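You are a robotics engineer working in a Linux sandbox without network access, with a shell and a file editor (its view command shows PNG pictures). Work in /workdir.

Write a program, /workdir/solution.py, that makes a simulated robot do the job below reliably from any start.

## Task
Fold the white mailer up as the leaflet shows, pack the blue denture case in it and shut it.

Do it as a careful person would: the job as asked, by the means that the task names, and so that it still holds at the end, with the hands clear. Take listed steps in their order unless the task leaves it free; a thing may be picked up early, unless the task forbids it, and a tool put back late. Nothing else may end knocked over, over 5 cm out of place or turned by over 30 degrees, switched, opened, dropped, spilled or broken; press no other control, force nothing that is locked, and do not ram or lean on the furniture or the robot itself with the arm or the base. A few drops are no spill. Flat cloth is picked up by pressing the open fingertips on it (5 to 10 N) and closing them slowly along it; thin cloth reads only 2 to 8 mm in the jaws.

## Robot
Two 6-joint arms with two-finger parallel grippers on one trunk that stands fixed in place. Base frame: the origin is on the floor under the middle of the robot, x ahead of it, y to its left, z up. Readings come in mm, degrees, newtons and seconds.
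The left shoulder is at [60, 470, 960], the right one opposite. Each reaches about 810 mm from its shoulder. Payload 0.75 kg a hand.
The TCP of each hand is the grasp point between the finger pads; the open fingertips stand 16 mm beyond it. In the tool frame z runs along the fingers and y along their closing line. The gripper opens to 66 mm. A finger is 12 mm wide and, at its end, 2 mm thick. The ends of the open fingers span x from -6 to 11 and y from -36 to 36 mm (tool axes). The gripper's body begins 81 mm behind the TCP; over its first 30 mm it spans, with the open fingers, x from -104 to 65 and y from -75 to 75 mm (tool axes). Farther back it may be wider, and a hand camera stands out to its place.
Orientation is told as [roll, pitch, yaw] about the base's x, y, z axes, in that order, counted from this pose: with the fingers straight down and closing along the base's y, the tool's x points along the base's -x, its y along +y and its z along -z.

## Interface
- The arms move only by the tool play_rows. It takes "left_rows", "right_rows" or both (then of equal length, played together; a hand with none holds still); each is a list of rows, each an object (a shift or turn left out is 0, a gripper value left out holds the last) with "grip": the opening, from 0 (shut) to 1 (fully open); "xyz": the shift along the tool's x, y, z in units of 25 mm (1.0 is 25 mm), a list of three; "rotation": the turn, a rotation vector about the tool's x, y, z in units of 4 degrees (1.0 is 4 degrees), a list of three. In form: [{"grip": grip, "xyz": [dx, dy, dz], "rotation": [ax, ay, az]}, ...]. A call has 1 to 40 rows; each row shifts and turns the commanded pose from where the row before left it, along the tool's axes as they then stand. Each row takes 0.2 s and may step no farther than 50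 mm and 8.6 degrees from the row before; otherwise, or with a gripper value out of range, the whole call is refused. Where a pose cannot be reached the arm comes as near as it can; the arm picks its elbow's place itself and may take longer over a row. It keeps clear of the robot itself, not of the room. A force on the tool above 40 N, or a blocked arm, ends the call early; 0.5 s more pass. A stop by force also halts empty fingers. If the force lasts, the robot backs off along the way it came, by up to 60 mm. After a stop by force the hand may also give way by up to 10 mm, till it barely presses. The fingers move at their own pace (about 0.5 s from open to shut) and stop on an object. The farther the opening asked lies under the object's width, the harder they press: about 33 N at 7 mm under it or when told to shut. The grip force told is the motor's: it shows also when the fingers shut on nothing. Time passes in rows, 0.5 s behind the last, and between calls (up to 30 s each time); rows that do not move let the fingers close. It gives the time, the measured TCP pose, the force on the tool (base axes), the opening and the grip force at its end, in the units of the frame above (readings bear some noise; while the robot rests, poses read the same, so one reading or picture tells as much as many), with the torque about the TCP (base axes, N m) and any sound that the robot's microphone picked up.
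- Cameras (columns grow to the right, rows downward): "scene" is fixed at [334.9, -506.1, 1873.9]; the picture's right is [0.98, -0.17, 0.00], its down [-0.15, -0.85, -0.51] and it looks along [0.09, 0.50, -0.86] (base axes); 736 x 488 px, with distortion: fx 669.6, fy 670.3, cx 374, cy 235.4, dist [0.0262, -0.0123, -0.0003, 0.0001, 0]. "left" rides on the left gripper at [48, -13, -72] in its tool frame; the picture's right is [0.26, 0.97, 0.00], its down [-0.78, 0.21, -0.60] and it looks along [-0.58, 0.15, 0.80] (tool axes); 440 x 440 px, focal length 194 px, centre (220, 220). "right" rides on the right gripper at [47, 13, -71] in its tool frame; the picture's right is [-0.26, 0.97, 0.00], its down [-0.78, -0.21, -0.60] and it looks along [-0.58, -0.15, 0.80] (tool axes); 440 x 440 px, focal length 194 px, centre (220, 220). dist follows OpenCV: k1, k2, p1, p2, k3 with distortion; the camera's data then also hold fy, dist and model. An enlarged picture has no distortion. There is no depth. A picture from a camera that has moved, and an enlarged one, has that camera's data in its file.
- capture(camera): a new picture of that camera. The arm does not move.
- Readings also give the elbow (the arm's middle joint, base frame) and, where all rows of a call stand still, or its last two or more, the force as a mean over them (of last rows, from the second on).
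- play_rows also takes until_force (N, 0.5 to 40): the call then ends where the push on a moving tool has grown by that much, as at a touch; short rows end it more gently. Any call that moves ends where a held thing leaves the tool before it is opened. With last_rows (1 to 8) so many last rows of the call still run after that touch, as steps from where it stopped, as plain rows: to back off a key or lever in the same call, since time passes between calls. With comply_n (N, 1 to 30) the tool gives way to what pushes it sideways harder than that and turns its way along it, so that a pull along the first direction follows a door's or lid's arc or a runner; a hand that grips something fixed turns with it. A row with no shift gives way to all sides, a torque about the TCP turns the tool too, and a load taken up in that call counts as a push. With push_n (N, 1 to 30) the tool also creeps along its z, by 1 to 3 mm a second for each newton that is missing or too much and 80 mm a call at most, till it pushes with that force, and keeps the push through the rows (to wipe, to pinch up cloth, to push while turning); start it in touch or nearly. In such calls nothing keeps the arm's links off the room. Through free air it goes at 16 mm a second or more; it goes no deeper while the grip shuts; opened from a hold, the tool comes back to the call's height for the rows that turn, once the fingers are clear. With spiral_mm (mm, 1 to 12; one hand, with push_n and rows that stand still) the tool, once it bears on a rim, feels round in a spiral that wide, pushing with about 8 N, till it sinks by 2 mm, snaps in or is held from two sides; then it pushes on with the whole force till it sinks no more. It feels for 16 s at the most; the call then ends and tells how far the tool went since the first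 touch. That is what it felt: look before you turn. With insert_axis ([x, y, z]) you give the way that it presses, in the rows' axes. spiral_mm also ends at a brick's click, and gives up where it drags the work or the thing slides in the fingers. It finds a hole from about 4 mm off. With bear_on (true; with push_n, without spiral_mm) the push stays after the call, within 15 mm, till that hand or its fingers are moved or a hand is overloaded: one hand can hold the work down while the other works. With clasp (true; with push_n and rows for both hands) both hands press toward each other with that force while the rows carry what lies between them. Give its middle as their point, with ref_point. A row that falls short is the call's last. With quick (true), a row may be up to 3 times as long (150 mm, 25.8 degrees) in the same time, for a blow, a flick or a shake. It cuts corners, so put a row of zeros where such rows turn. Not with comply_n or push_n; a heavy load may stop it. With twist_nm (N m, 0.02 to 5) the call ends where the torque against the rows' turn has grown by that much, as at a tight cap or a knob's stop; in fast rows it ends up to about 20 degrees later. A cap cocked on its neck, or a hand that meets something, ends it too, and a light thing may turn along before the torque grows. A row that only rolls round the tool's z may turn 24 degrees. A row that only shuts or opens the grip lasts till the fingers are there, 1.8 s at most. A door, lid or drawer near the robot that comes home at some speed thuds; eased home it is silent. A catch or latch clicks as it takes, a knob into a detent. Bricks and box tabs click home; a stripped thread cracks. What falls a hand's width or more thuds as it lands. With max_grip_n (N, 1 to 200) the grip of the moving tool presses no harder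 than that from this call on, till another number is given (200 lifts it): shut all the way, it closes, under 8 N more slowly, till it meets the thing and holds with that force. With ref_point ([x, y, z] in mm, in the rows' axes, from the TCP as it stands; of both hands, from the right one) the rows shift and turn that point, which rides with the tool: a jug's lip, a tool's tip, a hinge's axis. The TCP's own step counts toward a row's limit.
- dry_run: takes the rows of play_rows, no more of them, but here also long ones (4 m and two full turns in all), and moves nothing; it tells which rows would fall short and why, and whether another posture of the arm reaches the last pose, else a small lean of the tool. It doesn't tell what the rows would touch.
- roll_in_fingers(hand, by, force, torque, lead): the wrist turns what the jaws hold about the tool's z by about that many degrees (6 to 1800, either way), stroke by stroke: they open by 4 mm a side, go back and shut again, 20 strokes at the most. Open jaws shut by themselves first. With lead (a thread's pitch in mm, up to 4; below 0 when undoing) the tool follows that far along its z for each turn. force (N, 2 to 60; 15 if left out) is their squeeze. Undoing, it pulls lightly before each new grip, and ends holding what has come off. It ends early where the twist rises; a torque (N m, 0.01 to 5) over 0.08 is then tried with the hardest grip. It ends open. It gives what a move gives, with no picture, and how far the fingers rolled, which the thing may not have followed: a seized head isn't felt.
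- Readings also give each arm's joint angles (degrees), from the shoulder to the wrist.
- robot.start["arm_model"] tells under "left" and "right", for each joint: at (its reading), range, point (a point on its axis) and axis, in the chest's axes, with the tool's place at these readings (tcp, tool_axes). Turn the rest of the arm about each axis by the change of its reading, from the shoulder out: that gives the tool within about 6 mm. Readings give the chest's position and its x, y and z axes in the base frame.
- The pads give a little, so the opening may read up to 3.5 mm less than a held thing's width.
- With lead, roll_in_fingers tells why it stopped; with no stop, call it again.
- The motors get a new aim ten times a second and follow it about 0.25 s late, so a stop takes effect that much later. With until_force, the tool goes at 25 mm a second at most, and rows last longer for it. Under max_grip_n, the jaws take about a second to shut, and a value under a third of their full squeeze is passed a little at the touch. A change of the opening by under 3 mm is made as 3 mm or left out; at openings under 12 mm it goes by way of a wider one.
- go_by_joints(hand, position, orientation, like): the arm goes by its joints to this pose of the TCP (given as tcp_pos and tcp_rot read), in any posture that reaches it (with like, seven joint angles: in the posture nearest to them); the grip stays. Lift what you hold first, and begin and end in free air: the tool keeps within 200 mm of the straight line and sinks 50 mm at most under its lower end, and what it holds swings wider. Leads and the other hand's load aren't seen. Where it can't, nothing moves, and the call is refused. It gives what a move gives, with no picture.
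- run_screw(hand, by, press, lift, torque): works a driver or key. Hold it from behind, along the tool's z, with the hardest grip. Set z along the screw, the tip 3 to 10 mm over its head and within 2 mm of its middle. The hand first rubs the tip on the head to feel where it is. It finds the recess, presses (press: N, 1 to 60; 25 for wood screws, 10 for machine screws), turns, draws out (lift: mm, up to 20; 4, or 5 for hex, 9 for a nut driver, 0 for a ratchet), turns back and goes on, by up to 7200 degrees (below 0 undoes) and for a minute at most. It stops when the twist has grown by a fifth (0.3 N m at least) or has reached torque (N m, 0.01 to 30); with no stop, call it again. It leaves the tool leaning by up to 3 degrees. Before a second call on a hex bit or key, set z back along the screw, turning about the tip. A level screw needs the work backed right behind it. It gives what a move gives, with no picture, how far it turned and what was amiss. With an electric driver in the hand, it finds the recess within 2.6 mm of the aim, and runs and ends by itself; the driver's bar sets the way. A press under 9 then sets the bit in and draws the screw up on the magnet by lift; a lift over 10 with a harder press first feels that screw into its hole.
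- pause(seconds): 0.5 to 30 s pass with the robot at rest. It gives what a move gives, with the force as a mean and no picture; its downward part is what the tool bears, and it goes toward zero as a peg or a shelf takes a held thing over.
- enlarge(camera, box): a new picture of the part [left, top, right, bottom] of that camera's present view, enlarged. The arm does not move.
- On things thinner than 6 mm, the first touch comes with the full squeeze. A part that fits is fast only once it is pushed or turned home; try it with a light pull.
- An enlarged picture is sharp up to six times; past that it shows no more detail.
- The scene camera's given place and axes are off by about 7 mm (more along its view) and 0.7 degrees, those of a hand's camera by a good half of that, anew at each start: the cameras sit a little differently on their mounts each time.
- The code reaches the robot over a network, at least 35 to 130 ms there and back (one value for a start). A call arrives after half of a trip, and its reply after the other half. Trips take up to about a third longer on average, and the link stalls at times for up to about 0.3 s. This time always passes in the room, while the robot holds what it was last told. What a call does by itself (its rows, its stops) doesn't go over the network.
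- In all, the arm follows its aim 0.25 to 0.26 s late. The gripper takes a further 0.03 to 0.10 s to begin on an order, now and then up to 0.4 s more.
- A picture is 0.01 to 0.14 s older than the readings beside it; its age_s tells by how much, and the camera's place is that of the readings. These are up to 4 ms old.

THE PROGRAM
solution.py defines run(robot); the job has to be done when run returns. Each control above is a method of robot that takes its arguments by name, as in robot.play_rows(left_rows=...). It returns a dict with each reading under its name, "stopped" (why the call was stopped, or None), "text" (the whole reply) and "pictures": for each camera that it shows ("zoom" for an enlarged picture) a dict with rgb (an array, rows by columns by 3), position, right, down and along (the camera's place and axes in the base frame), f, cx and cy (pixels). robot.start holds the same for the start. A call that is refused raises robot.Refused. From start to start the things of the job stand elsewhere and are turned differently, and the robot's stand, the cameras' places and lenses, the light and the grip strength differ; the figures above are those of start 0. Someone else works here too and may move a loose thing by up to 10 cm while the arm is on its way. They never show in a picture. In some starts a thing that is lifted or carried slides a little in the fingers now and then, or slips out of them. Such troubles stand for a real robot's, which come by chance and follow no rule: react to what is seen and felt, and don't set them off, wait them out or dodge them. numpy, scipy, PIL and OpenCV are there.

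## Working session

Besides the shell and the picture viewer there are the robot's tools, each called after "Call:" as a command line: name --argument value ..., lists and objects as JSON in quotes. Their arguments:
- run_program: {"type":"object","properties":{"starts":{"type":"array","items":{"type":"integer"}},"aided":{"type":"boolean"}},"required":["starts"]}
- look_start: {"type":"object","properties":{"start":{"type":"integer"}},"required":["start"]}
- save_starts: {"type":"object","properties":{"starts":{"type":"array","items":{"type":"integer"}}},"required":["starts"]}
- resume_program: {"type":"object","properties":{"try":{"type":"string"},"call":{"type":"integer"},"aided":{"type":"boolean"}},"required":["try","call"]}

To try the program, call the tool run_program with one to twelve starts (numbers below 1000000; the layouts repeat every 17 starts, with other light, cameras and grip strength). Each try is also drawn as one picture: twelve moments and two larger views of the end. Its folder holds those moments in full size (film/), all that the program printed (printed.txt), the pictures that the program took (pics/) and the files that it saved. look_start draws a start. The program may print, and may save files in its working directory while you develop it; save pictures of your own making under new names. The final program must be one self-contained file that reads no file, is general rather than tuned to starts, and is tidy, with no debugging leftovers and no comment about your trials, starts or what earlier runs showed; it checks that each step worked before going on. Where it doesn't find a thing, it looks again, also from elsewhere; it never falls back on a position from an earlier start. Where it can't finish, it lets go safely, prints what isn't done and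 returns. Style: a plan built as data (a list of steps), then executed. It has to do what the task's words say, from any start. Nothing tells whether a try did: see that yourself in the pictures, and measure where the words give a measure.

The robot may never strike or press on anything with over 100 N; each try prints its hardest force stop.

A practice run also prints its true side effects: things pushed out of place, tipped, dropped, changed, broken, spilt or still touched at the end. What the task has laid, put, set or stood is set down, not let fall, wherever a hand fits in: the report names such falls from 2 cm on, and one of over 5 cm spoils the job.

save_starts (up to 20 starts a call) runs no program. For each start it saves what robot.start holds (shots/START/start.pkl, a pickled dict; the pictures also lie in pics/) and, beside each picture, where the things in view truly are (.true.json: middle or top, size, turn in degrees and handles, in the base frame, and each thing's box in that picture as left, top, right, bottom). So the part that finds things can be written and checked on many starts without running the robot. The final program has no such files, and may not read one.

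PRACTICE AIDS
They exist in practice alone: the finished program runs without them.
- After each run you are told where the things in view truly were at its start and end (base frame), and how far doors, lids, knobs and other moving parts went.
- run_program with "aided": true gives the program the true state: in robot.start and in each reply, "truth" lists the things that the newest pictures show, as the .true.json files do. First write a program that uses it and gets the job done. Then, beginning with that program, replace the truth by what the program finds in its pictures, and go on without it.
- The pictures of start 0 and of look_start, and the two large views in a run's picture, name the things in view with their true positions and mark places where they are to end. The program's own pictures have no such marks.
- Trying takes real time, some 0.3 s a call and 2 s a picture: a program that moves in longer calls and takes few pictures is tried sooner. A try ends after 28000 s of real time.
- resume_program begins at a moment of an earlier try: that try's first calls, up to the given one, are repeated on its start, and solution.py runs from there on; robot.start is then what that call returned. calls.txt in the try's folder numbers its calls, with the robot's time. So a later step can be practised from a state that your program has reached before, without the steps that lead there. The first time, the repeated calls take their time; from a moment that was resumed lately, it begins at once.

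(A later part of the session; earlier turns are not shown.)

```bash
cd /workdir && wc -l src/*.py && cat mk.sh && cat dev/har.py && cat src/i_plan.py
```

```text
   255 src/a_geom.py
   102 src/b_model.py
   247 src/c_arm.py
   256 src/d_eye.py
   208 src/e_ashape.py
   181 src/e_cal.py
   146 src/f_room.py
   218 src/g_job.py
   584 src/h_steps.py
   233 src/i_plan.py
  2430 total
#!/bin/bash
# mk.sh "python settings" [RUN STEP]
cat src/[a-y]*.py dev/har.py > solution.py
echo "$1" >> solution.py
if [ -n "$2" ]; then python3 - "$2" "$3" <<'P'
import sys,pickle,base64,glob
d=glob.glob('runs/'+sys.argv[1]+'*')[0]; n,b=pickle.load(open(d+'/log.pkl','rb'))['snaps'][int(sys.argv[2])]
open('solution.py','a').write(f"RESUME=({sys.argv[2]},{base64.b64encode(b)!r})\n"); print('resume',d,'call',n,len(b))
P
fi
python3 -m py_compile solution.py && rm -rf __pycache__


# ================= development harness
import pickle,time,inspect,base64,zlib,traceback,copy
np.set_printoptions(precision=1,suppress=True,linewidth=220)
USE_TRUTH=True; RESUME=None; STOP=None; AFTER=None
def key(n): return n.replace('white mailer ','').replace('wall top','top').replace(' wall','').replace('lid wing','wing').replace(' flap','')
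def short(n): return ''.join(w[0] for w in n.split()) if ' ' in n else n
class Logged:
    def __init__(s,r):
        s._r=r; s.start=r.start; s.Refused=r.Refused; s.log=[]; s.n=0; s.last=r.start; s.truth={}; s.looks=[]; s.shown={}; s.b=None; s.G=None; s.events=[]; s._t(r.start)
    def _t(s,r):
        for t in r.get('truth',[]): s.truth[key(t['name'])]=t
    def state(s):
        d={short(k):round(t['now']) for k,t in s.truth.items() if 'now' in t}
        for k,n in(('white mailer','M'),('blue denture case','C')):
            if k in s.truth: t=s.truth[k]; d[n]=tuple(round(v) for v in(*t['centre'],t['yaw'],t['tilt']))
        return d
    def __getattr__(s,name):
        f=getattr(s._r,name)
        def call(**kw):
            r=f(**kw); s.n+=1; s._t(r)
            if 'left_tcp_pos' in r: s.last=r
            fr=[x for x in inspect.stack(0)[1:] if x.function not in('<lambda>','<genexpr>','play','take','call')]; fr=fr[:[x.function for x in fr].index('carry_out')] if any(x.function=='carry_out' for x in fr) else fr[:2]
            fr=[x for x in fr if x.function not in('act','move','dev_close','dev_track','close_up','follow_together','sweep','dev_cal')]; where='<'.join(x.function for x in fr[:2])
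            s.log.append(dict(n=s.n,name=name,kw=kw,where=where,reply={k:v for k,v in r.items() if k!='pictures'}))
            extra=[l for l in r['text'].split('\n') if l and not l.startswith(('time_s','left_','right_','chest','left joints','right joints','stops so far'))]
            if name in('capture','enlarge') or extra and 'as much as was asked' in extra[0]: extra=''
            d=s.state(); ch=' '.join(f'{k}={v}'.replace(' ','') for k,v in d.items() if s.shown.get(k)!=v); s.shown=d; arms=''
            if s.b is not None and s.b.box is not None and name=='play_rows':
                iB=inverse(s.b.box)
                for h in s.b.busy:
                    a=copy.copy(s.b.rig.arms[h]); a.read(r); arms+=f" {h[0]}:e{iB[:3,:3]@-a.miss()} F{(iB[:3,:3]@a.force).round()} w{a.width:.0f}"
            print(f'[{s.n}] {s.last["time_s"]:.0f}s {name[:4]} {where}{arms} {ch}',*(['>>',extra] if extra else []))
            if extra: s.events.append(f'{s.n}:{extra[0][:50]}')
            return r
        return call
def true_box(L):
    m=L.truth['white mailer']; return level(*m['centre'][:2],740.,m['yaw'])
real_track=getattr(Eyes,'track',None); real_cal=calibrate; real_close=Eyes.close_up
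def dev_close(self,*a):
    v=real_close(self,*a); self.last_view=(self.rig.robot.n,v); return v
Eyes.close_up=dev_close
def dev_track(self,box,angles,creases):
    L=self.rig.robot; t0=time.process_time()
    if real_track: got=real_track(self,box,angles,creases)
    else: got=None; self.close_up(box_points(box,angles))
    n,v=self.last_view; true=None
    if 'white mailer' in L.truth: true=(L.G@true_box(L),{**angles,**{k:t['now'] for k,t in L.truth.items() if k in angles and 'now' in t}})
    L.looks.append(dict(n=n,frame=v.frame,box=box,angles=dict(angles),creases=creases,arms={h:(a.joints,a.width) for h,a in self.rig.arms.items()},true=true,got=got,busy=set(L.b.busy),where=L.log[-1]['where'],tilt=L.truth.get('white mailer',{}).get('tilt'),case=L.truth.get('blue denture case')))
    if got and true:
        D=inverse(true[0])@got[0]; print('    track err',D[:2,3],round(bearing(D[:,0]),1),{short(k):round(got[1][k]-true[1][k]) for k in angles if k in creases or abs(got[1][k]-true[1][k])>10},f'q{got[2]:.2f}',round(time.process_time()-t0,1))
    elif got: print('    track',got[0][:2,3],round(bearing(got[0][:,0]),1),{short(k):round(got[1][k]) for k in creases},f'q{got[2]:.2f}')
    r=true if USE_TRUTH else got
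    return r[0],dict(r[1]),1.
Eyes.track=dev_track
def dev_cal(b,count):
    real_cal(b,count); L=b.rig.robot
    if 'white mailer' in L.truth: L.G=b.box@inverse(true_box(L))
    print('   cal',len(b.eyes.sights),len(b.eyes.lies),b.box[:3,3],round(bearing(b.box[:,0]),1),*[a.offsets for a in b.rig.arms.values()])
for s_ in PLAN:
    if s_.act is real_cal: s_.act=dev_cal
real_see=Bench.see_case
def dev_see(self,view):
    ok=real_see(self,view); L=self.rig.robot; c=L.truth.get('blue denture case')
    if ok and c and L.G is not None:
        D=inverse(L.G@level(*c['centre'][:2],740,c['yaw']))@self.case; print('    case err',D[:2,3],round(float(wrap(2*bearing(D[:,0]))/2)))
    else: print('    case seen',ok)
    return ok
Bench.see_case=dev_see
ACTS=[]
def _wrap(step,tag):
    f=step.act
    def act(*a): ACTS.append(tag); print('  -- act',tag,step.name); return f(*a)
    step.act=act
for k_,s_ in enumerate(PLAN): _wrap(s_,k_)
_wrap(AT_EDGE,'E'); _wrap(CLEAR_OF_FLAPS,'C')
def snapshot(b):
    L=b.rig.robot; e=copy.copy(b.eyes); e.rig=None; e.last_view=None; e.__dict__.pop('recent',None)
    def slim(v): v=copy.copy(v); v.rgb=v.grey=None; return v
    e.scene=slim(e.scene); e.lenses={h:slim(v) for h,v in e.lenses.items()}; e.sights=[]; e.scene_views=[]
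    R=copy.copy(b.room)
    if R: R.chart=copy.copy(R.chart); R.chart.rgb=R.chart.light=R.chart.slope=None; R.free=R.free.round(); R.known=R.known.round()
    def plain(o):
        if isinstance(o,(View,Chart,Room,Eyes,Arm)): return ('OBJ',type(o).__name__,{k:plain(v) for k,v in vars(o).items()})
        if isinstance(o,dict): return {k:plain(v) for k,v in o.items()}
        return o
    return zlib.compress(pickle.dumps(plain(dict(eyes=e,room=R,arms=b.rig.arms,box=b.box,case=b.case,angles=b.angles,bent=b.bent,G=getattr(L,'G',None),n=L.n,truth=L.truth))))
def restore(L,blob):
    def rich(o):
        if isinstance(o,tuple) and len(o)==3 and isinstance(o[0],str) and o[0]=='OBJ':
            x=globals()[o[1]].__new__(globals()[o[1]]); x.__dict__.update({k:rich(v) for k,v in o[2].items()}); return x
        if isinstance(o,dict): return {k:rich(v) for k,v in o.items()}
        return o
    S=rich(pickle.loads(zlib.decompress(base64.b64decode(blob)))); b=Bench.__new__(Bench); b.rig=Rig.__new__(Rig); b.rig.robot=L; b.rig.arms=S['arms']; b.eyes=S['eyes']; b.eyes.rig=b.rig
    b.room,b.box,b.case,b.angles,b.busy=S['room'],S['box'],S['case'],dict(S['angles']),set(); b.pressed={h for h in HANDS if is_locked(b.angles,h)}; b.clicks_before={h:-(h in b.pressed) for h in HANDS}; b.taken_from=None; b.rig.clicks=b.rig.calls=0; b.unsure=[]; b.seen_at=b.case_seen_at=None; b.bent=S.get('bent',{k for k,v in b.angles.items() if abs(v)>8}|{'lid'}); L.G=S['G']; L.n=S['n']; L.truth={**S['truth'],**L.truth}; return b
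def run(robot):
    L=Logged(robot); snaps={}; done=[]; first=0; t0=time.process_time()
    try:
        if RESUME: first=RESUME[0]; b=restore(L,RESUME[1])
        else: b=Bench(L)
        L.b=b
        for k,step in list(enumerate(PLAN))[first:STOP]:
            snaps[k]=(L.n,snapshot(b)); n0=L.n; print(f'==== {k} {step.name} at call {L.n}'); ACTS.clear()
            trouble=carry_out(b,step); done.append(f'{k}@{n0}'+('' if ACTS==[k] else '('+','.join(map(str,ACTS))+')'))
            if k==2 and b.room: print('   room',b.room.overhang[:2,3],round(bearing(b.room.overhang[:,0]),1),b.room.work[:2,3])
            if trouble: done.append('FAILED '+step.name+': '+trouble); break
        else:
            snaps[k+1]=(L.n,snapshot(b))
            if AFTER: AFTER(b)
    except Exception: traceback.print_exc(); done.append('CRASH '+traceback.format_exc()[-400:])
    finally:
        pickle.dump(dict(log=L.log,looks=L.looks,snaps=snaps),open('log.pkl','wb'))
        print(' '*2500); print(*done,'| calls',L.n,'t',round(L.last['time_s']),'cpu',round(time.process_time()-t0),'|',*[e for e in L.events if 'click' not in e][-6:])


# ---------------------------------------------------------------- getting to know the bench

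def park_arms(bench):
    """Each arm gets the resting place from which it hides the least of the bench."""
    for hand, arm in bench.rig.arms.items():
        swings = (25, 10, -10, -30, -50) if hand == "right" else (25, 10, 0)
        options = [np.r_[arm.side * swing, arm.home[1:]] for swing in swings]
        arm.home = options[np.argmin([bench.eyes.hidden_share(hand, q, BENCH_HEIGHT) + 0.01 * k for k, q in enumerate(options)])]
        bench.rig.jump(hand, arm.home)


def calibrate(bench, count):
    """Each hand looks at the flat blank from many sides; that tells how its joints and its camera truly stand."""
    eyes, rig = bench.eyes, bench.rig
    lie = eyes.find_blank()
    bench.box = eyes.lies[lie]
    for hand in HANDS:
        for _ in range(3):
            sights = []
            for q in eyes.viewpoints(hand, eyes.lies[lie], count, len(eyes.sights)):
                rig.sweep(hand, q, 0)
                sights.append(Sight(hand, rig.arms[hand].reading, eyes.hand_view(hand), lie))
                eyes.measure(sights[-1])
            bench.rest(hand)
            sights, lie = [sight for sight in sights if sight.blank is not None], eyes.find_blank()
            eyes.sights += [sight for sight in sights if sight.lie == lie]
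            if sum(sight.lie == lie and sight.hand == hand for sight in eyes.sights) >= 0.6 * count:
                break
        else:
            raise Failure(f"the {hand} hand's camera does not find the mailer")
    if eyes.adjust() > 2.0:
        raise Failure("the cameras do not agree")
    eyes.place_scene()
    bench.box = eyes.lies[lie]


def locate_case(bench):
    """Finds the case: with the scene camera, or else with the hands' cameras from here and there."""
    eyes = bench.eyes
    if bench.case_seen_at == bench.rig.calls:
        return
    case = find_case(eyes.overview(), bench.box[2, 3])[0]
    if case is not None and bench.see_case(eyes.close_up(place(case, CASE_HULL), 70.0)):
        return
    for hand, swing in (("right", 35), ("right", 12), ("right", 58), ("left", -35), ("left", -12)):
        bench.sweep(hand, np.array([swing, 5.0, 85.0, 0.0, 85.0, 0.0]), 66)
        found = bench.see_case(eyes.hand_view(hand))
        bench.rest(hand)
        if found:
            return
    raise Failure("the case is not to be seen")


def survey(bench):
    eyes = bench.eyes
    for sight in eyes.sights:
        sight.view.frame = eyes.lies[sight.lie] @ inverse(sight.blank)
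    locate_case(bench)
    scene = eyes.overview()
    edge = find_bench_edge([sight.view for sight in eyes.sights] + [scene], bench.box)
    if edge is None:
        raise Failure("the bench's edge is not to be seen")
    bench.room = Room(scene, edge, bench.box, bench.case)


# ---------------------------------------------------------------- checking the steps

def case_is_clear(bench):
    bench.look()
    locate_case(bench)
    return bench.room.gap(bench.room.work_zone(bench.box), bench.case, CASE_RING) > 3 and in_reach(bench.case, -12)


def overhangs(bench):
    bench.look()
    off = inverse(bench.room.overhang) @ bench.box
    return abs(off[0, 3]) < 18 and abs(off[1, 3]) < 7 and abs(bearing(off[:, 0])) < 4.5


def is_near(bench, goal, far, turned):
    bench.look()
    return (np.array(gap(bench.box, goal)) < (far, turned)).all()


def is_at_edge(bench):
    return is_near(bench, bench.room.overhang, 32, 9)


def is_at_work(bench):
    """Once the lid hangs over the front wall, the mailer stays where it is."""
    return is_near(bench, bench.room.work, 15, 7) or bench.angles["lid"] > 20


def folded(least, *creases):
    def check(bench, *_):
        bench.look()
        return all(bench.angles[crease] > least for crease in creases)
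    return check


def side_is_home(bench, hand):
    bench.look()
    return is_locked(bench.angles, hand) and hand in bench.pressed


def is_packed(bench):
    bench.look()
    locate_case(bench)
    return bench.in_box(bench.case)


def lies_within(*half_size):
    def check(bench):
        return is_packed(bench) and (np.abs(place(inverse(bench.box) @ bench.case, CASE_RING)[:, :2] - CASE_MIDDLE) < half_size).all()
    return check


def tuck_is_ready(bench):
    """Folding the tuck also bends the lid back, which the wings need to pass over the side walls."""
    return folded(52, "tuck")(bench) and bench.angles["lid"] < -2


def is_shut(bench):
    bench.look()
    return bench.angles["lid"] > 86 and bench.angles["tuck"] > 70


# ---------------------------------------------------------------- the plan

@dataclass
class Step:
    """Something to do until its check holds; a step with no check is done once it has run through.
    The steps that it needs are checked before each try, and done again if need be; twice over, as one may undo another."""
    name: str
    act: object
    check: object = None
    arguments: tuple = ()
    needs: tuple = ()
    tries: int = 4


CLEAR = Step("slide the case out of the way", clear_case, case_is_clear)
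OVERHANG = Step("slide the mailer to the bench's edge", lambda bench: slide_blank(bench, bench.room.overhang), overhangs,
                needs=(CLEAR,), tries=8)
AT_EDGE = Step("bring the mailer back to the edge", lambda bench: carry_to(bench, bench.room.overhang), is_at_edge)
AT_WORK = Step("set the mailer between the hands", lambda bench: carry_to(bench, bench.room.work), is_at_work)
PACKED = Step("pack the case", pack_case, is_packed, needs=(AT_WORK,), tries=8)
TUCK = Step("fold the tuck", fold_tuck, tuck_is_ready, needs=(AT_WORK,))
ALONG = Step("turn the case along the box", turn_case, lies_within(56, 38), needs=(PACKED, AT_WORK), tries=6)
CLEAR_OF_FLAPS = replace(ALONG, check=lies_within(60, 41))

PLAN = [
    Step("park the arms", park_arms),
    Step("calibrate on the flat mailer", calibrate, None, (11,)),
    Step("survey the bench", survey),
    CLEAR,
    OVERHANG,
    Step("calibrate at the place of work", calibrate, None, (6,)),
    Step("fold the front wall up", fold_front, folded(70, "front"), needs=(CLEAR, OVERHANG)),
    Step("raise the back wall", raise_back, folded(30, "back"), needs=(AT_EDGE,)),
    Step("fold the back wall up", fold_back, folded(72, "back"), needs=(AT_EDGE,)),
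    AT_WORK,
    Step("fold the left ears in", fold_ears, folded(72, "left back ear", "left front ear"), ("left",), (AT_WORK,)),
    Step("fold the right ears in", fold_ears, folded(72, "right back ear", "right front ear"), ("right",), (AT_WORK,)),
    Step("roll the left wall over its ears", fold_side, side_is_home, ("left",), (AT_WORK,)),
    Step("roll the right wall over its ears", fold_side, side_is_home, ("right",), (AT_WORK,)),
    TUCK,
    PACKED,
    ALONG,
    Step("fold the left wing", fold_wing, folded(70, "left wing"), ("left",), (AT_WORK, TUCK, CLEAR_OF_FLAPS)),
    Step("fold the right wing", fold_wing, folded(70, "right wing"), ("right",), (AT_WORK, TUCK, CLEAR_OF_FLAPS)),
    Step("shut the lid", shut_lid, is_shut, needs=(AT_WORK,)),
]


def let_go(bench):
    """Puts back what is carried, opens the fingers, draws the hands back the way they point, and takes them to rest."""
    def attempt(action, *arguments, **options):
        try:
            action(*arguments, **options)
        except (Failure, bench.rig.robot.Refused):
            return False
        return True

    if bench.taken_from is not None and holds_case(bench, "right"):
        attempt(put_case_back, bench)
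    bench.taken_from = None
    for hand in sorted(bench.busy, key=lambda hand: bench.rig.arms[hand].force[2]):
        arm = bench.rig.arms[hand]
        tool, back = arm.tool, bench.backward(arm.tool)
        attempt(bench.rig.move, hand, Way(tool), Way(tool, opening=min(66, arm.width + 22)), Way(tool), max_grip_n=200)
        for offsets in ([60 * back, 75 * back + (0, 0, 40)], [20 * back, 20 * back + (0, 0, 70)], [(0, 0, 80)]):
            if attempt(bench.withdraw, hand, offsets, rest=False):
                break
    bench.busy.clear()
    for hand, arm in bench.rig.arms.items():
        if bench.box is not None:
            attempt(bench.rest, hand)
        attempt(bench.rig.jump, hand, arm.home)


def carry_out(bench, step):
    """Does a step, and again where it has not worked; gives None or what went wrong last."""
    trouble = None
    for attempt in range(step.tries + 1):
        try:
            if step.check and step.check(bench, *step.arguments):
                return None
            if attempt < step.tries:
                for need in 2 * step.needs:
                    if carry_out(bench, need):
                        return "could not " + need.name
                step.act(bench, *step.arguments)
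                if not step.check:
                    return None
                trouble = "it did not hold"
        except (Failure, bench.rig.robot.Refused) as error:
            trouble = str(error)
            print(f"{step.name}: {trouble}")
            let_go(bench)
    return trouble


def run(robot):
    bench = Bench(robot)
    for index, step in enumerate(PLAN):
        trouble = carry_out(bench, step)
        if trouble:
            print(f"Stopped ({trouble}). Not done: " + "; ".join(rest.name for rest in PLAN[index:]) + ".")
            return
    print("The mailer is folded, packed and shut.")
```

```bash
cd /workdir && cat src/a_geom.py src/b_model.py src/f_room.py
```

```text
from dataclasses import dataclass, field, replace
from itertools import islice

import cv2
import numpy as np
from scipy.optimize import least_squares
from scipy.spatial.transform import Rotation

HANDS = ("left", "right")
UP = np.array([0.0, 0.0, 1.0])


# ---------------------------------------------------------------- frames

def unit(v):
    v = np.asarray(v, float)
    return v / np.linalg.norm(v)


def limited(v, most):
    return v * min(1.0, most / (np.linalg.norm(v) + 1e-9))


def wrap(degrees):
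    return (np.asarray(degrees) + 180.0) % 360.0 - 180.0


def cross(a, b):
    return np.array([a[1] * b[2] - a[2] * b[1], a[2] * b[0] - a[0] * b[2], a[0] * b[1] - a[1] * b[0]])


def turn(axis, degrees):
    """Rotation matrix about a unit axis."""
    x, y, z = axis
    k = np.array([[0, -z, y], [z, 0, -x], [-y, x, 0]], float)
    a = np.radians(degrees)
    return np.eye(3) + np.sin(a) * k + (1 - np.cos(a)) * k @ k


def turn_y(degrees):
    c, s = np.cos(np.radians(degrees)), np.sin(np.radians(degrees))
    return np.array([[c, 0, s], [0, 1, 0], [-s, 0, c]])


def turn_z(degrees):
    c, s = np.cos(np.radians(degrees)), np.sin(np.radians(degrees))
    return np.array([[c, -s, 0], [s, c, 0], [0, 0, 1]])


def bearing(v):
    return np.degrees(np.arctan2(v[1], v[0]))


def pose(rotation=np.eye(3), position=(0, 0, 0)):
    t = np.eye(4)
    t[:3, :3], t[:3, 3] = rotation, position
    return t


def level(x, y, height, yaw):
    return pose(turn_z(yaw), (x, y, height))


def slid(frame, x):
    """A level frame, shifted along its own x and y and turned about its z."""
    return frame @ level(x[0], x[1], 0.0, x[2])


def inverse(t):
    return pose(t[:3, :3].T, -t[:3, :3].T @ t[:3, 3])


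def place(t, points):
    return np.asarray(points, float) @ t[:3, :3].T + t[:3, 3]


def rotation_vector(matrix):
    return np.degrees(cv2.Rodrigues(np.ascontiguousarray(matrix))[0].ravel())


def from_rotation_vector(degrees):
    return cv2.Rodrigues(np.radians(np.asarray(degrees, float)))[0]


def aim(along, closing):
    """Tool axes with the fingers along one direction and closing as nearly as can be along another."""
    z = unit(along)
    y = unit(np.asarray(closing, float) - z * (z @ closing))
    return np.stack([cross(y, z), y, z], 1)


def slant(heading, lean):
    """Direction that leans from straight down toward a heading."""
    h, a = np.radians([heading, lean])
    return np.array([np.cos(h) * np.sin(a), np.sin(h) * np.sin(a), -np.cos(a)])


def attitude(heading, lean, roll):
    """Tool axes: fingers leaning from straight down toward a heading; at no roll they close across it."""
    return turn_z(heading) @ turn_y(180 - lean) @ turn_z(roll)


def blend(a, b, share):
    step = rotation_vector(a[:3, :3].T @ b[:3, :3])
    return pose(a[:3, :3] @ from_rotation_vector(step * share), a[:3, 3] + (b[:3, 3] - a[:3, 3]) * share)


def gap(a, b):
    """Distance and angle between two poses."""
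    return np.linalg.norm(a[:3, 3] - b[:3, 3]), np.linalg.norm(rotation_vector(a[:3, :3].T @ b[:3, :3]))


TOOL_DOWN = np.diag([-1.0, 1.0, -1.0])


def read_pose(reply, hand):
    angles = Rotation.from_euler("xyz", reply[hand + "_tcp_rot"], degrees=True)
    return pose(angles.as_matrix() @ TOOL_DOWN, reply[hand + "_tcp_pos"])


def told_angles(t):
    return Rotation.from_matrix(t[:3, :3] @ TOOL_DOWN).as_euler("xyz", degrees=True)


# ---------------------------------------------------------------- the arms' kinematics

SHOULDER = {"left": np.array([60.0, 470.0, 960.0]), "right": np.array([60.0, -470.0, 960.0])}
UPPER_ARM = np.array([59.5, 0.0, 300.0])
FOREARM = 300.0
WRIST_TO_TCP = 200.0
JOINT_LOW = np.array([-175.0, -104.0, 2.0, -175.0, -105.0, -175.0])
JOINT_HIGH = np.array([175.0, 70.0, 178.0, 175.0, 126.0, 175.0])


def chain(hand, q):
    """Tool pose, and a point and an axis for each joint."""
    base = turn_z(q[0])
    shoulder = SHOULDER[hand]
    elbow = shoulder + base @ turn_y(q[1]) @ UPPER_ARM
    fore = base @ turn_y(q[1] + q[2])
    wrist = elbow + FOREARM * fore[:, 2]
    rolled = fore @ turn_z(q[3])
    tool = rolled @ turn_y(q[4]) @ turn_z(q[5])
    points = np.array([shoulder, shoulder, elbow, wrist, wrist, wrist])
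    axes = np.array([UP, base[:, 1], base[:, 1], fore[:, 2], rolled[:, 1], tool[:, 2]])
    return pose(tool, wrist + WRIST_TO_TCP * tool[:, 2]), points, axes


def forward(hand, q):
    return chain(hand, q)[0]


def postures(hand, t):
    """The two wrist postures that give a tool pose; none where the arm is too short."""
    w = t[:3, 3] - WRIST_TO_TCP * t[:3, 2] - SHOULDER[hand]
    out, upper = np.hypot(w[0], w[1]), np.linalg.norm(UPPER_ARM)
    bend = (w @ w - upper ** 2 - FOREARM ** 2) / (2 * upper * FOREARM)
    if abs(bend) >= 1:
        return []
    bend, offset = np.arccos(bend), np.arctan2(UPPER_ARM[0], UPPER_ARM[2])
    lift = np.arctan2(out, w[2]) - np.arctan2(FOREARM * np.sin(bend), upper + FOREARM * np.cos(bend))
    arm = np.degrees([np.arctan2(w[1], w[0]), lift - offset, bend + offset])
    m = (turn_z(arm[0]) @ turn_y(arm[1] + arm[2])).T @ t[:3, :3]
    a, b, c = np.degrees([np.arctan2(m[1, 2], m[0, 2]), np.arccos(np.clip(m[2, 2], -1, 1)),
                          np.arctan2(m[2, 1], -m[2, 0])])
    return [np.r_[arm, a, b, c], np.r_[arm, wrap(a + 180), -b, wrap(c + 180)]]


def nearest_posture(hand, t, near):
    options = [near + wrap(q - near) for q in postures(hand, t)]
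    return min(options, key=lambda q: np.abs(q - near).sum()) if options else None


def gravity_torques(hand, q):
    tool, points, axes = chain(hand, q)
    shoulder, elbow, wrist = points[0], points[2], points[3]
    masses = ((0.8, shoulder + 0.68 * (elbow - shoulder), 2), (0.74, elbow + 0.62 * (wrist - elbow), 3),
              (0.85, wrist + 80 * tool[:3, 2], 5))
    total = np.zeros(6)
    for mass, centre, joints in masses:
        lever = (centre - points[:joints]) / 1000.0
        total[:joints] += 9.81 * mass * (axes[:joints, 1] * lever[:, 0] - axes[:joints, 0] * lever[:, 1])
    return total


# ---------------------------------------------------------------- the fingers

TIP = np.array([3.5, 0.0, 16.0])


def fingertip(finger, opening):
    """The inner edge of a fingertip; finger is +1 or -1 along the tool's y, or 0 for the middle between both."""
    return TIP + (0.0, finger * opening / 2, 0.0)


def finger_edges(finger, opening, depths=np.arange(0.0, 68.0, 1.0)):
    """Points along the four long edges of one finger, or of both."""
    lows, highs = -2.0 - 0.397 * depths, 9.5 + 0.287 * depths
    inner, outer = opening / 2 + 0.096 * depths, opening / 2 + np.minimum(2.0 + 0.445 * depths, 25.0)
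    return np.vstack([np.stack([x, s * y, TIP[2] - depths], 1)
                      for s in ([finger] if finger else [-1, 1]) for x in (lows, highs) for y in (inner, outer)])


HAND_BOXES = np.array([[(-19, 19), (-75, 75), (-102, -74)], [(-116, 12), (-28, 28), (-137, -93)],
                       [(19, 65), (-38, 38), (-100, -70)], [(-29, 29), (-29, 29), (-225, -134)],
                       [(-22, 24), (-50, 50), (-74, -25)]], float)
HAND_BODY = np.vstack([np.stack(np.meshgrid(*(np.linspace(*span, 3) for span in box)), -1).reshape(-1, 3)
                       for box in HAND_BOXES[:4]])
PLATE_X, PLATE_Z = 185.0, 833.0
ARM_RADIUS = 32.0


def hand_gap(tool, points, opening=None):
    """The distance between the hand's body, with the fingers if their opening is given, and the nearest of some points."""
    boxes, local = HAND_BOXES, place(inverse(tool), points)[:, None]
    if opening is not None:
        boxes = np.vstack([boxes, [[(-12, 17), (-opening / 2 - 12, opening / 2 + 12), (-25, TIP[2])]]])
    return np.linalg.norm(np.maximum(np.maximum(boxes[..., 0] - local, local - boxes[..., 1]), 0), axis=2).min()


def arm_points(hand, q):
    """Points of the hand's body, and points along the middle of the links."""
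    tool, joints, _ = chain(hand, q)
    return place(tool, HAND_BODY), np.vstack([np.linspace(joints[3], joints[2], 8), np.linspace(joints[2], joints[0], 6)])


def room(hand, q, height):
    """The least room that a posture leaves to its limits (degrees), to the bench and to the trunk's plate (mm)."""
    body, links = arm_points(hand, q)

    def off_plate(points):
        return np.maximum(points[:, 0] - PLATE_X, points[:, 2] - PLATE_Z).min()

    return min((q - JOINT_LOW).min(), (JOINT_HIGH - q).min(), q[2] - 15.0, q[4] - 6.0, 135.0 - abs(q[3]),
               body[:, 2].min() - height, off_plate(body) - 5.0, off_plate(links[:10]) - ARM_RADIUS - 5.0)


def within_reach(hand, tool, point):
    """The tool pose itself or, where the arm is too short for it, the same leant a little about its working point."""
    pivot = place(tool, point)
    axis = unit(cross(tool[:3, 2], pivot - SHOULDER[hand]))
    for degrees in np.arange(0.0, 16.0, 0.5):
        r = turn(axis, degrees)
        leant = pose(r, pivot - r @ pivot) @ tool
        if any(q[1] < JOINT_HIGH[1] - 4.5 and q[2] > 20 for q in postures(hand, leant)):
            return leant
    return tool


def easy_posture(hand, tool, margin=4.0):
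    """The posture with the wrist bent forward, if the tool pose can be reached so."""
    options = postures(hand, tool)
    if options and (options[0] > JOINT_LOW + margin).all() and (options[0] < JOINT_HIGH - margin).all():
        return options[0]
    return None


# ---------------------------------------------------------------- the mailer
# Mailer frame: origin on the bench under the middle of the floor panel, x toward the right wall,
# y toward the lid, z up. Outlines run anticlockwise on the flat blank.

CARD = 2.9
FLOOR_X, FLOOR_Y, WALL = 78.2, 51.5, 53.0
EAR_X, WING_X, LID_Y, TUCK_Y = 75.0, 67.0, 104.5, 204.0
TOP_X, INNER_X, INNER_END = 131.3, 138.2, 189.1


def mirrored(points, sx=1, sy=1):
    points = np.array(points, float) * (sx, sy)
    return points if sx * sy > 0 else points[::-1]


def both_halves(right_half):
    return np.vstack([mirrored(right_half), mirrored(right_half, -1)])


def mailer_panels():
    """name: (parent, point on the crease, direction away from the crease, outline)."""
    notch = [(11.0 * np.sin(a), -104.4 + 11.0 * np.cos(a)) for a in np.radians([15, 45, 70, 90])]
    corner = [(41 + 22.0 * np.cos(a), 227.6 + 22.0 * np.sin(a)) for a in np.radians([0, 22, 45, 68, 90])]
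    ear = [(EAR_X, 54.9), (118.4, 54.9), (122.5, 58.9), (122.5, 86.6), (97.3, 100.9), (EAR_X, 102.4)]
    wing = [(WING_X, 107.1), (76, 108.4), (84.2, 112.9), (93.9, 122.3), (103.4, 134.9), (111.2, 149.3),
            (111.2, 181.0), (WING_X, 197.1)]
    panels = {
        "floor": (None, (0, 0), (1, 0), both_halves([(FLOOR_X, -FLOOR_Y), (FLOOR_X, FLOOR_Y)])),
        "front": ("floor", (0, -FLOOR_Y), (0, -1), both_halves(notch + [(75.5, -104.4), (75.5, -FLOOR_Y)])),
        "back": ("floor", (0, FLOOR_Y), (0, 1), both_halves([(75.5, FLOOR_Y), (75.5, LID_Y)])),
        "lid": ("back", (0, LID_Y), (0, 1), both_halves([(68.3, LID_Y), (68.3, TUCK_Y)])),
        "tuck": ("lid", (0, TUCK_Y), (0, 1), both_halves([(63.0, TUCK_Y)] + corner)),
    }
    for side, s in (("left", -1), ("right", 1)):
        outer = [(FLOOR_X, -52.9), (131.9, -52.9), (131.9, 52.9), (FLOOR_X, 52.9)]
        top = [(TOP_X, -48.9), (INNER_X, -48.7), (INNER_X, 48.7), (TOP_X, 48.9)]
        inner = [(INNER_X, -48.7), (INNER_END, -45.9), (INNER_END, 45.9), (INNER_X, 48.7)]
        panels[side + " outer"] = ("floor", (s * FLOOR_X, 0), (s, 0), mirrored(outer, s))
        panels[side + " top"] = (side + " outer", (s * TOP_X, 0), (s, 0), mirrored(top, s))
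        panels[side + " inner"] = (side + " top", (s * INNER_X, 0), (s, 0), mirrored(inner, s))
        panels[side + " front ear"] = ("front", (s * EAR_X, 0), (s, 0), mirrored(ear, s, -1))
        panels[side + " back ear"] = ("back", (s * EAR_X, 0), (s, 0), mirrored(ear, s))
        panels[side + " wing"] = ("lid", (s * WING_X, 0), (s, 0), mirrored(wing, s))
    return panels


PANELS = mailer_panels()
CREASES = tuple(name for name in PANELS if name != "floor")
SLOTS = [mirrored([(69.6, -11), (69.6, 11), (74.1, 11), (74.1, -11)], s) for s in (-1, 1)]


def panel_frames(angles):
    """For each panel the map from flat-blank coordinates into the mailer frame."""
    frames = {}
    for name, (parent, point, away, _) in PANELS.items():
        if parent is None:
            frames[name] = np.eye(4)
            continue
        r = turn((away[1], -away[0], 0), angles.get(name, 0.0))
        pivot = np.array([point[0], point[1], CARD / 2])
        frames[name] = frames[parent] @ pose(r, pivot - r @ pivot)
    return frames


def inside_outline(outline, points):
    a, b = outline[:, None], np.roll(outline, -1, 0)[:, None]
    x, y = points[None, :, 0], points[None, :, 1]
    spans = (a[..., 1] > y) != (b[..., 1] > y)
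    at = a[..., 0] + (y - a[..., 1]) * (b[..., 0] - a[..., 0]) / (b[..., 1] - a[..., 1] + 1e-9)
    return (spans & (x < at)).sum(0) % 2 == 1


def on_blank(points):
    return np.any([inside_outline(p[3], points) for p in PANELS.values()], 0)


def outline_samples(spacing=5.0):
    """Points along every panel's outline: panel index, point, outward normal, and whether the edge is a cut one."""
    rows = []
    loops = [(i, p[3]) for i, p in enumerate(PANELS.values())] + [(0, slot) for slot in SLOTS]
    for index, loop in loops:
        for a, b in zip(loop, np.roll(loop, -1, 0)):
            length = np.linalg.norm(b - a)
            count = max(1, int(length / spacing))
            normal = np.array([b[1] - a[1], a[0] - b[0]]) / length
            rows += [(index, *(a + (b - a) * (k + 0.5) / count), *normal) for k in range(count)]
    rows = np.array(rows)
    panel, points, normals = rows[:, 0].astype(int), rows[:, 1:3], rows[:, 3:5]
    beyond = points + 0.8 * normals
    in_slot = np.any([inside_outline(slot, beyond) for slot in SLOTS], 0)
    return panel, points, normals, ~on_blank(beyond) | in_slot


OUTLINE = outline_samples(3.0)


def box_points(box, angles):
    """Points on the edges of all panels of the mailer as it stands."""
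    frames, flat = list(panel_frames(angles).values()), np.c_[OUTLINE[1], np.full(len(OUTLINE[1]), CARD / 2)]
    return np.vstack([place(box @ frame, flat[OUTLINE[0] == k][::3]) for k, frame in enumerate(frames)])


# ---------------------------------------------------------------- making room on the bench

EDGE_INSET = 70.0  # the floor's middle lies this far in when the front wall overhangs the edge
WORK_INSET, WORK_YAW = 84.0, -80.0
CASE_RING = CASE_HULL[24:48:2] * (1, 1, 0)
BLANK_RING = RIM[::6]
DRAG_SPOTS = [(0, -20), (0, 80), (0, 175), (0, 228)] + [(s * x, y) for s in (-1, 1)
                                                        for x, y in ((105, 10), (165, 0), (45, 140), (88, 160), (98, 75))]


def between(a, b, count=8):
    return [blend(a, b, k / count) for k in range(count + 1)]


def in_reach(case, margin=0.0):
    """Whether the right hand can get at the case to slide it."""
    return np.linalg.norm((case[:3, 3] - SHOULDER["right"])[:2]) < 700 - margin


def touching(point, axes, opening=0.0):
    """The tool pose in which the lowest edge of the fingertips rests on a level surface at a point."""
    low = ((finger_edges(0, opening, np.zeros(1)) - TIP) @ axes.T)[:, 2].min()
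    return pose(axes, point - low * UP - axes @ TIP)


def best_pressing(hand, spots, turns, floor, tall=None, leans=(22, 34, 45, 53)):
    """The roomiest way for a hand to press along a row of spots while it turns with them: the room, and the tools."""
    best, radial = (-np.inf, None), bearing(spots[len(spots) // 2] - SHOULDER[hand]) - np.mean(turns)
    for lean in leans:
        for swing in (0, -25, 25, -50, 50):
            tools = [touching(spot, attitude(radial + swing + turned, lean, 0)) for spot, turned in zip(spots, turns)]
            postures = [easy_posture(hand, tool) for tool in tools]
            if all(q is not None for q in postures):
                least = min(room(hand, q, floor) for q in postures)
                if tall is not None:
                    least = min(least, min(hand_gap(tool, tall) for tool in tools) - 8)
                best = max(best, (min(least, 14) - 0.02 * (abs(swing) + lean), tools), key=lambda b: b[0])
        if best[0] > 11:
            break
    return best


class Room:
    """Where the bench ends and what else stands on it, and from that where the work is to be done."""

    def __init__(self, scene, edge, blank, case):
        self.edge, self.height = edge, edge[2, 3]
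        self.chart = chart = Chart(scene, self.height, 4.0)
        own = blank_cover(chart, [blank]).astype(np.uint8)
        shaded = np.vstack([CASE_HULL, CASE_HULL * (1.5, 1.35, 0)])
        cv2.fillConvexPoly(own, cv2.convexHull(chart.indices(
            scene.on_plane(scene.pixels(place(case, shaded)), self.height))), 1)
        steep = np.linalg.norm(cv2.GaussianBlur(chart.slope, (0, 0), 0.8), axis=2) > 0.05
        things = steep & (clearance(chart, own > 0) > 9) & (self.inset(chart.points) > 15) & (chart.cells[..., 0] > 270)
        self.free = clearance(chart, things & (clearance(chart, ~chart.seen) > 9))
        self.known = np.minimum(self.free, clearance(chart, ~chart.seen))
        self.overhang = max((edge @ level(along, EDGE_INSET, 0, 0) for along in np.arange(-900.0, 900.0, 5.0)),
                            key=lambda at: min(self.gap(self.free, at, BLANK_RING), 22) - 0.3 * abs(at[0, 3] - 370))
        self.work = level(*MIDDLE, self.height, WORK_YAW)
        self.work[:3, 3] += edge[:3, 1] * max(0.0, WORK_INSET - self.inset(self.work[:3, 3]))

    def inset(self, points):
        return place(inverse(self.edge), points)[..., 1]

    def gap(self, distances, at, ring):
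        return self.chart.at(distances, place(at, ring)).min()

    def crowding(self, distances, route, ring, wanted):
        """How much a thing that is slid along a route comes nearer to others than is wanted."""
        poses = [at for a, b in zip(route, route[1:]) for at in between(a, b)[1:]]
        return np.mean([max(0.0, wanted - self.gap(distances, at, ring)) ** 2 for at in poses])

    def route(self, distances, start, goal, ring, wanted):
        """Poses by which a thing is slid to a goal, round what is in its way."""
        chance, half = np.random.default_rng(0), blend(start, goal, 0.5)
        routes = [[start, goal]]
        if self.crowding(distances, routes[0], ring, wanted) > 4:
            routes += [[start, slid(half, chance.normal(0, (60, 60, 2 + gap(start, goal)[1] / 3))), goal] for _ in range(150)]

        def cost(route):
            length = sum(np.dot(gap(a, b), (1, 2)) for a, b in zip(route, route[1:]))
            off_bench = max(0.0, 60 - min(self.inset(at[:3, 3]) for at in route))
            return length + 8 * self.crowding(distances, route, ring, wanted) + 20 * off_bench

        return min(routes, key=cost)

    def blank_route(self, blank, goal):
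        return self.route(self.free, blank, goal, BLANK_RING, 14)

    def work_zone(self, blank):
        """Distances from all that the blank and the fingers will sweep over."""
        route = self.blank_route(blank, self.overhang)
        swept = blank_cover(self.chart, [at for a, b in zip(route, route[1:]) for at in between(a, b)])
        flat = [name for name in PANELS if name.endswith(("floor", "outer", "top", "inner"))]
        swept |= blank_cover(self.chart, between(self.overhang, self.work) + [slid(self.work, (90, 0, 0))], flat)
        return clearance(self.chart, swept)

    def case_stroke(self, start, goal, tall=None):
        """How best to slide the case from one pose to another: the room, the tools and the hand."""
        poses = between(start, goal, 2)
        spots = [at[:3, 3] + CASE_HEIGHT * UP for at in poses]
        turns = [wrap(bearing(at[:, 0]) - bearing(start[:, 0])) for at in poses]
        return max(((*best_pressing(hand, spots, turns, self.height + CASE_HEIGHT + 3, tall, (22, 34, 45)), hand)
                    for hand in HANDS), key=lambda option: option[0])

    def case_places(self, case, distances, turns):
        """Poses near by where the case would stand free, each with its room."""
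        near = (distances > 28) & (self.inset(self.chart.points) > 34) & (self.chart.cells[..., 0] > 300)
        near &= np.linalg.norm(self.chart.points - case[:3, 3], axis=2) < 330
        places = (pose(case[:3, :3] @ turn_z(turned), point) for point in self.chart.points[::2, ::2][near[::2, ::2]]
                  for turned in turns)
        return ((at, self.gap(distances, at, CASE_RING)) for at in places)

    def case_parking(self, case, blank):
        """Where to slide the case so that it is out of the way and can be fetched later."""
        zone = self.work_zone(blank)
        now = np.minimum(self.free, clearance(self.chart, blank_cover(self.chart, [blank])))
        places = sorted(((sum(gap(case, at)) + 9 * max(0.0, 20 - spare) + 6 * max(0.0, 48 - self.inset(at[:3, 3])), at)
                         for at, spare in self.case_places(case, np.minimum(zone, self.known), (0, -15, 15, -30, 30))
                         if spare > 6 and in_reach(at)), key=lambda p: p[0])
        options = []
        for cost, at in places[:400:2]:
            cost += 4 * self.crowding(now, [case, at], CASE_RING, 10)
            if not options or cost < min(options, key=lambda o: o[0])[0]:
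                least = self.case_stroke(case, at)[0]
                options += [(cost + 25 * max(0.0, 6 - least), at)] * bool(least > 0)
        if not options:
            raise Failure("there is no free place for the case")
        return min(options, key=lambda o: o[0])[1]

    def blank_stroke(self, blank, goal):
        """A stroke of both hands that takes the blank toward a goal: its end, and each hand's spot and tools."""
        for share in (1.0, 0.7, 0.5, 0.33, 0.2):
            poses = between(blank, blend(blank, goal, share), 4)
            tracks = {spot: np.array([place(at, (*spot, CARD)) for at in poses]) for spot in DRAG_SPOTS}
            tracks = {spot: track for spot, track in tracks.items() if self.inset(track).min() > 25}
            ways = {hand: {spot: best_pressing(hand, track, np.zeros(5), self.height + 15) for spot, track in tracks.items()}
                    for hand in HANDS}
            pairs = [(min(ways["left"][a][0], ways["right"][b][0], ((tracks[a] - tracks[b])[:, 1].min() - 110) / 4)
                      + 0.01 * np.linalg.norm(np.subtract(a, b)), a, b) for a in tracks for b in tracks]
            if pairs and max(pairs)[0] > 6:
                spots = dict(zip(HANDS, max(pairs)[1:]))
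                return poses[-1], {hand: (spot, ways[hand][spot][1][0][:3, :3]) for hand, spot in spots.items()}
        raise Failure("the hands cannot reach the blank")
```

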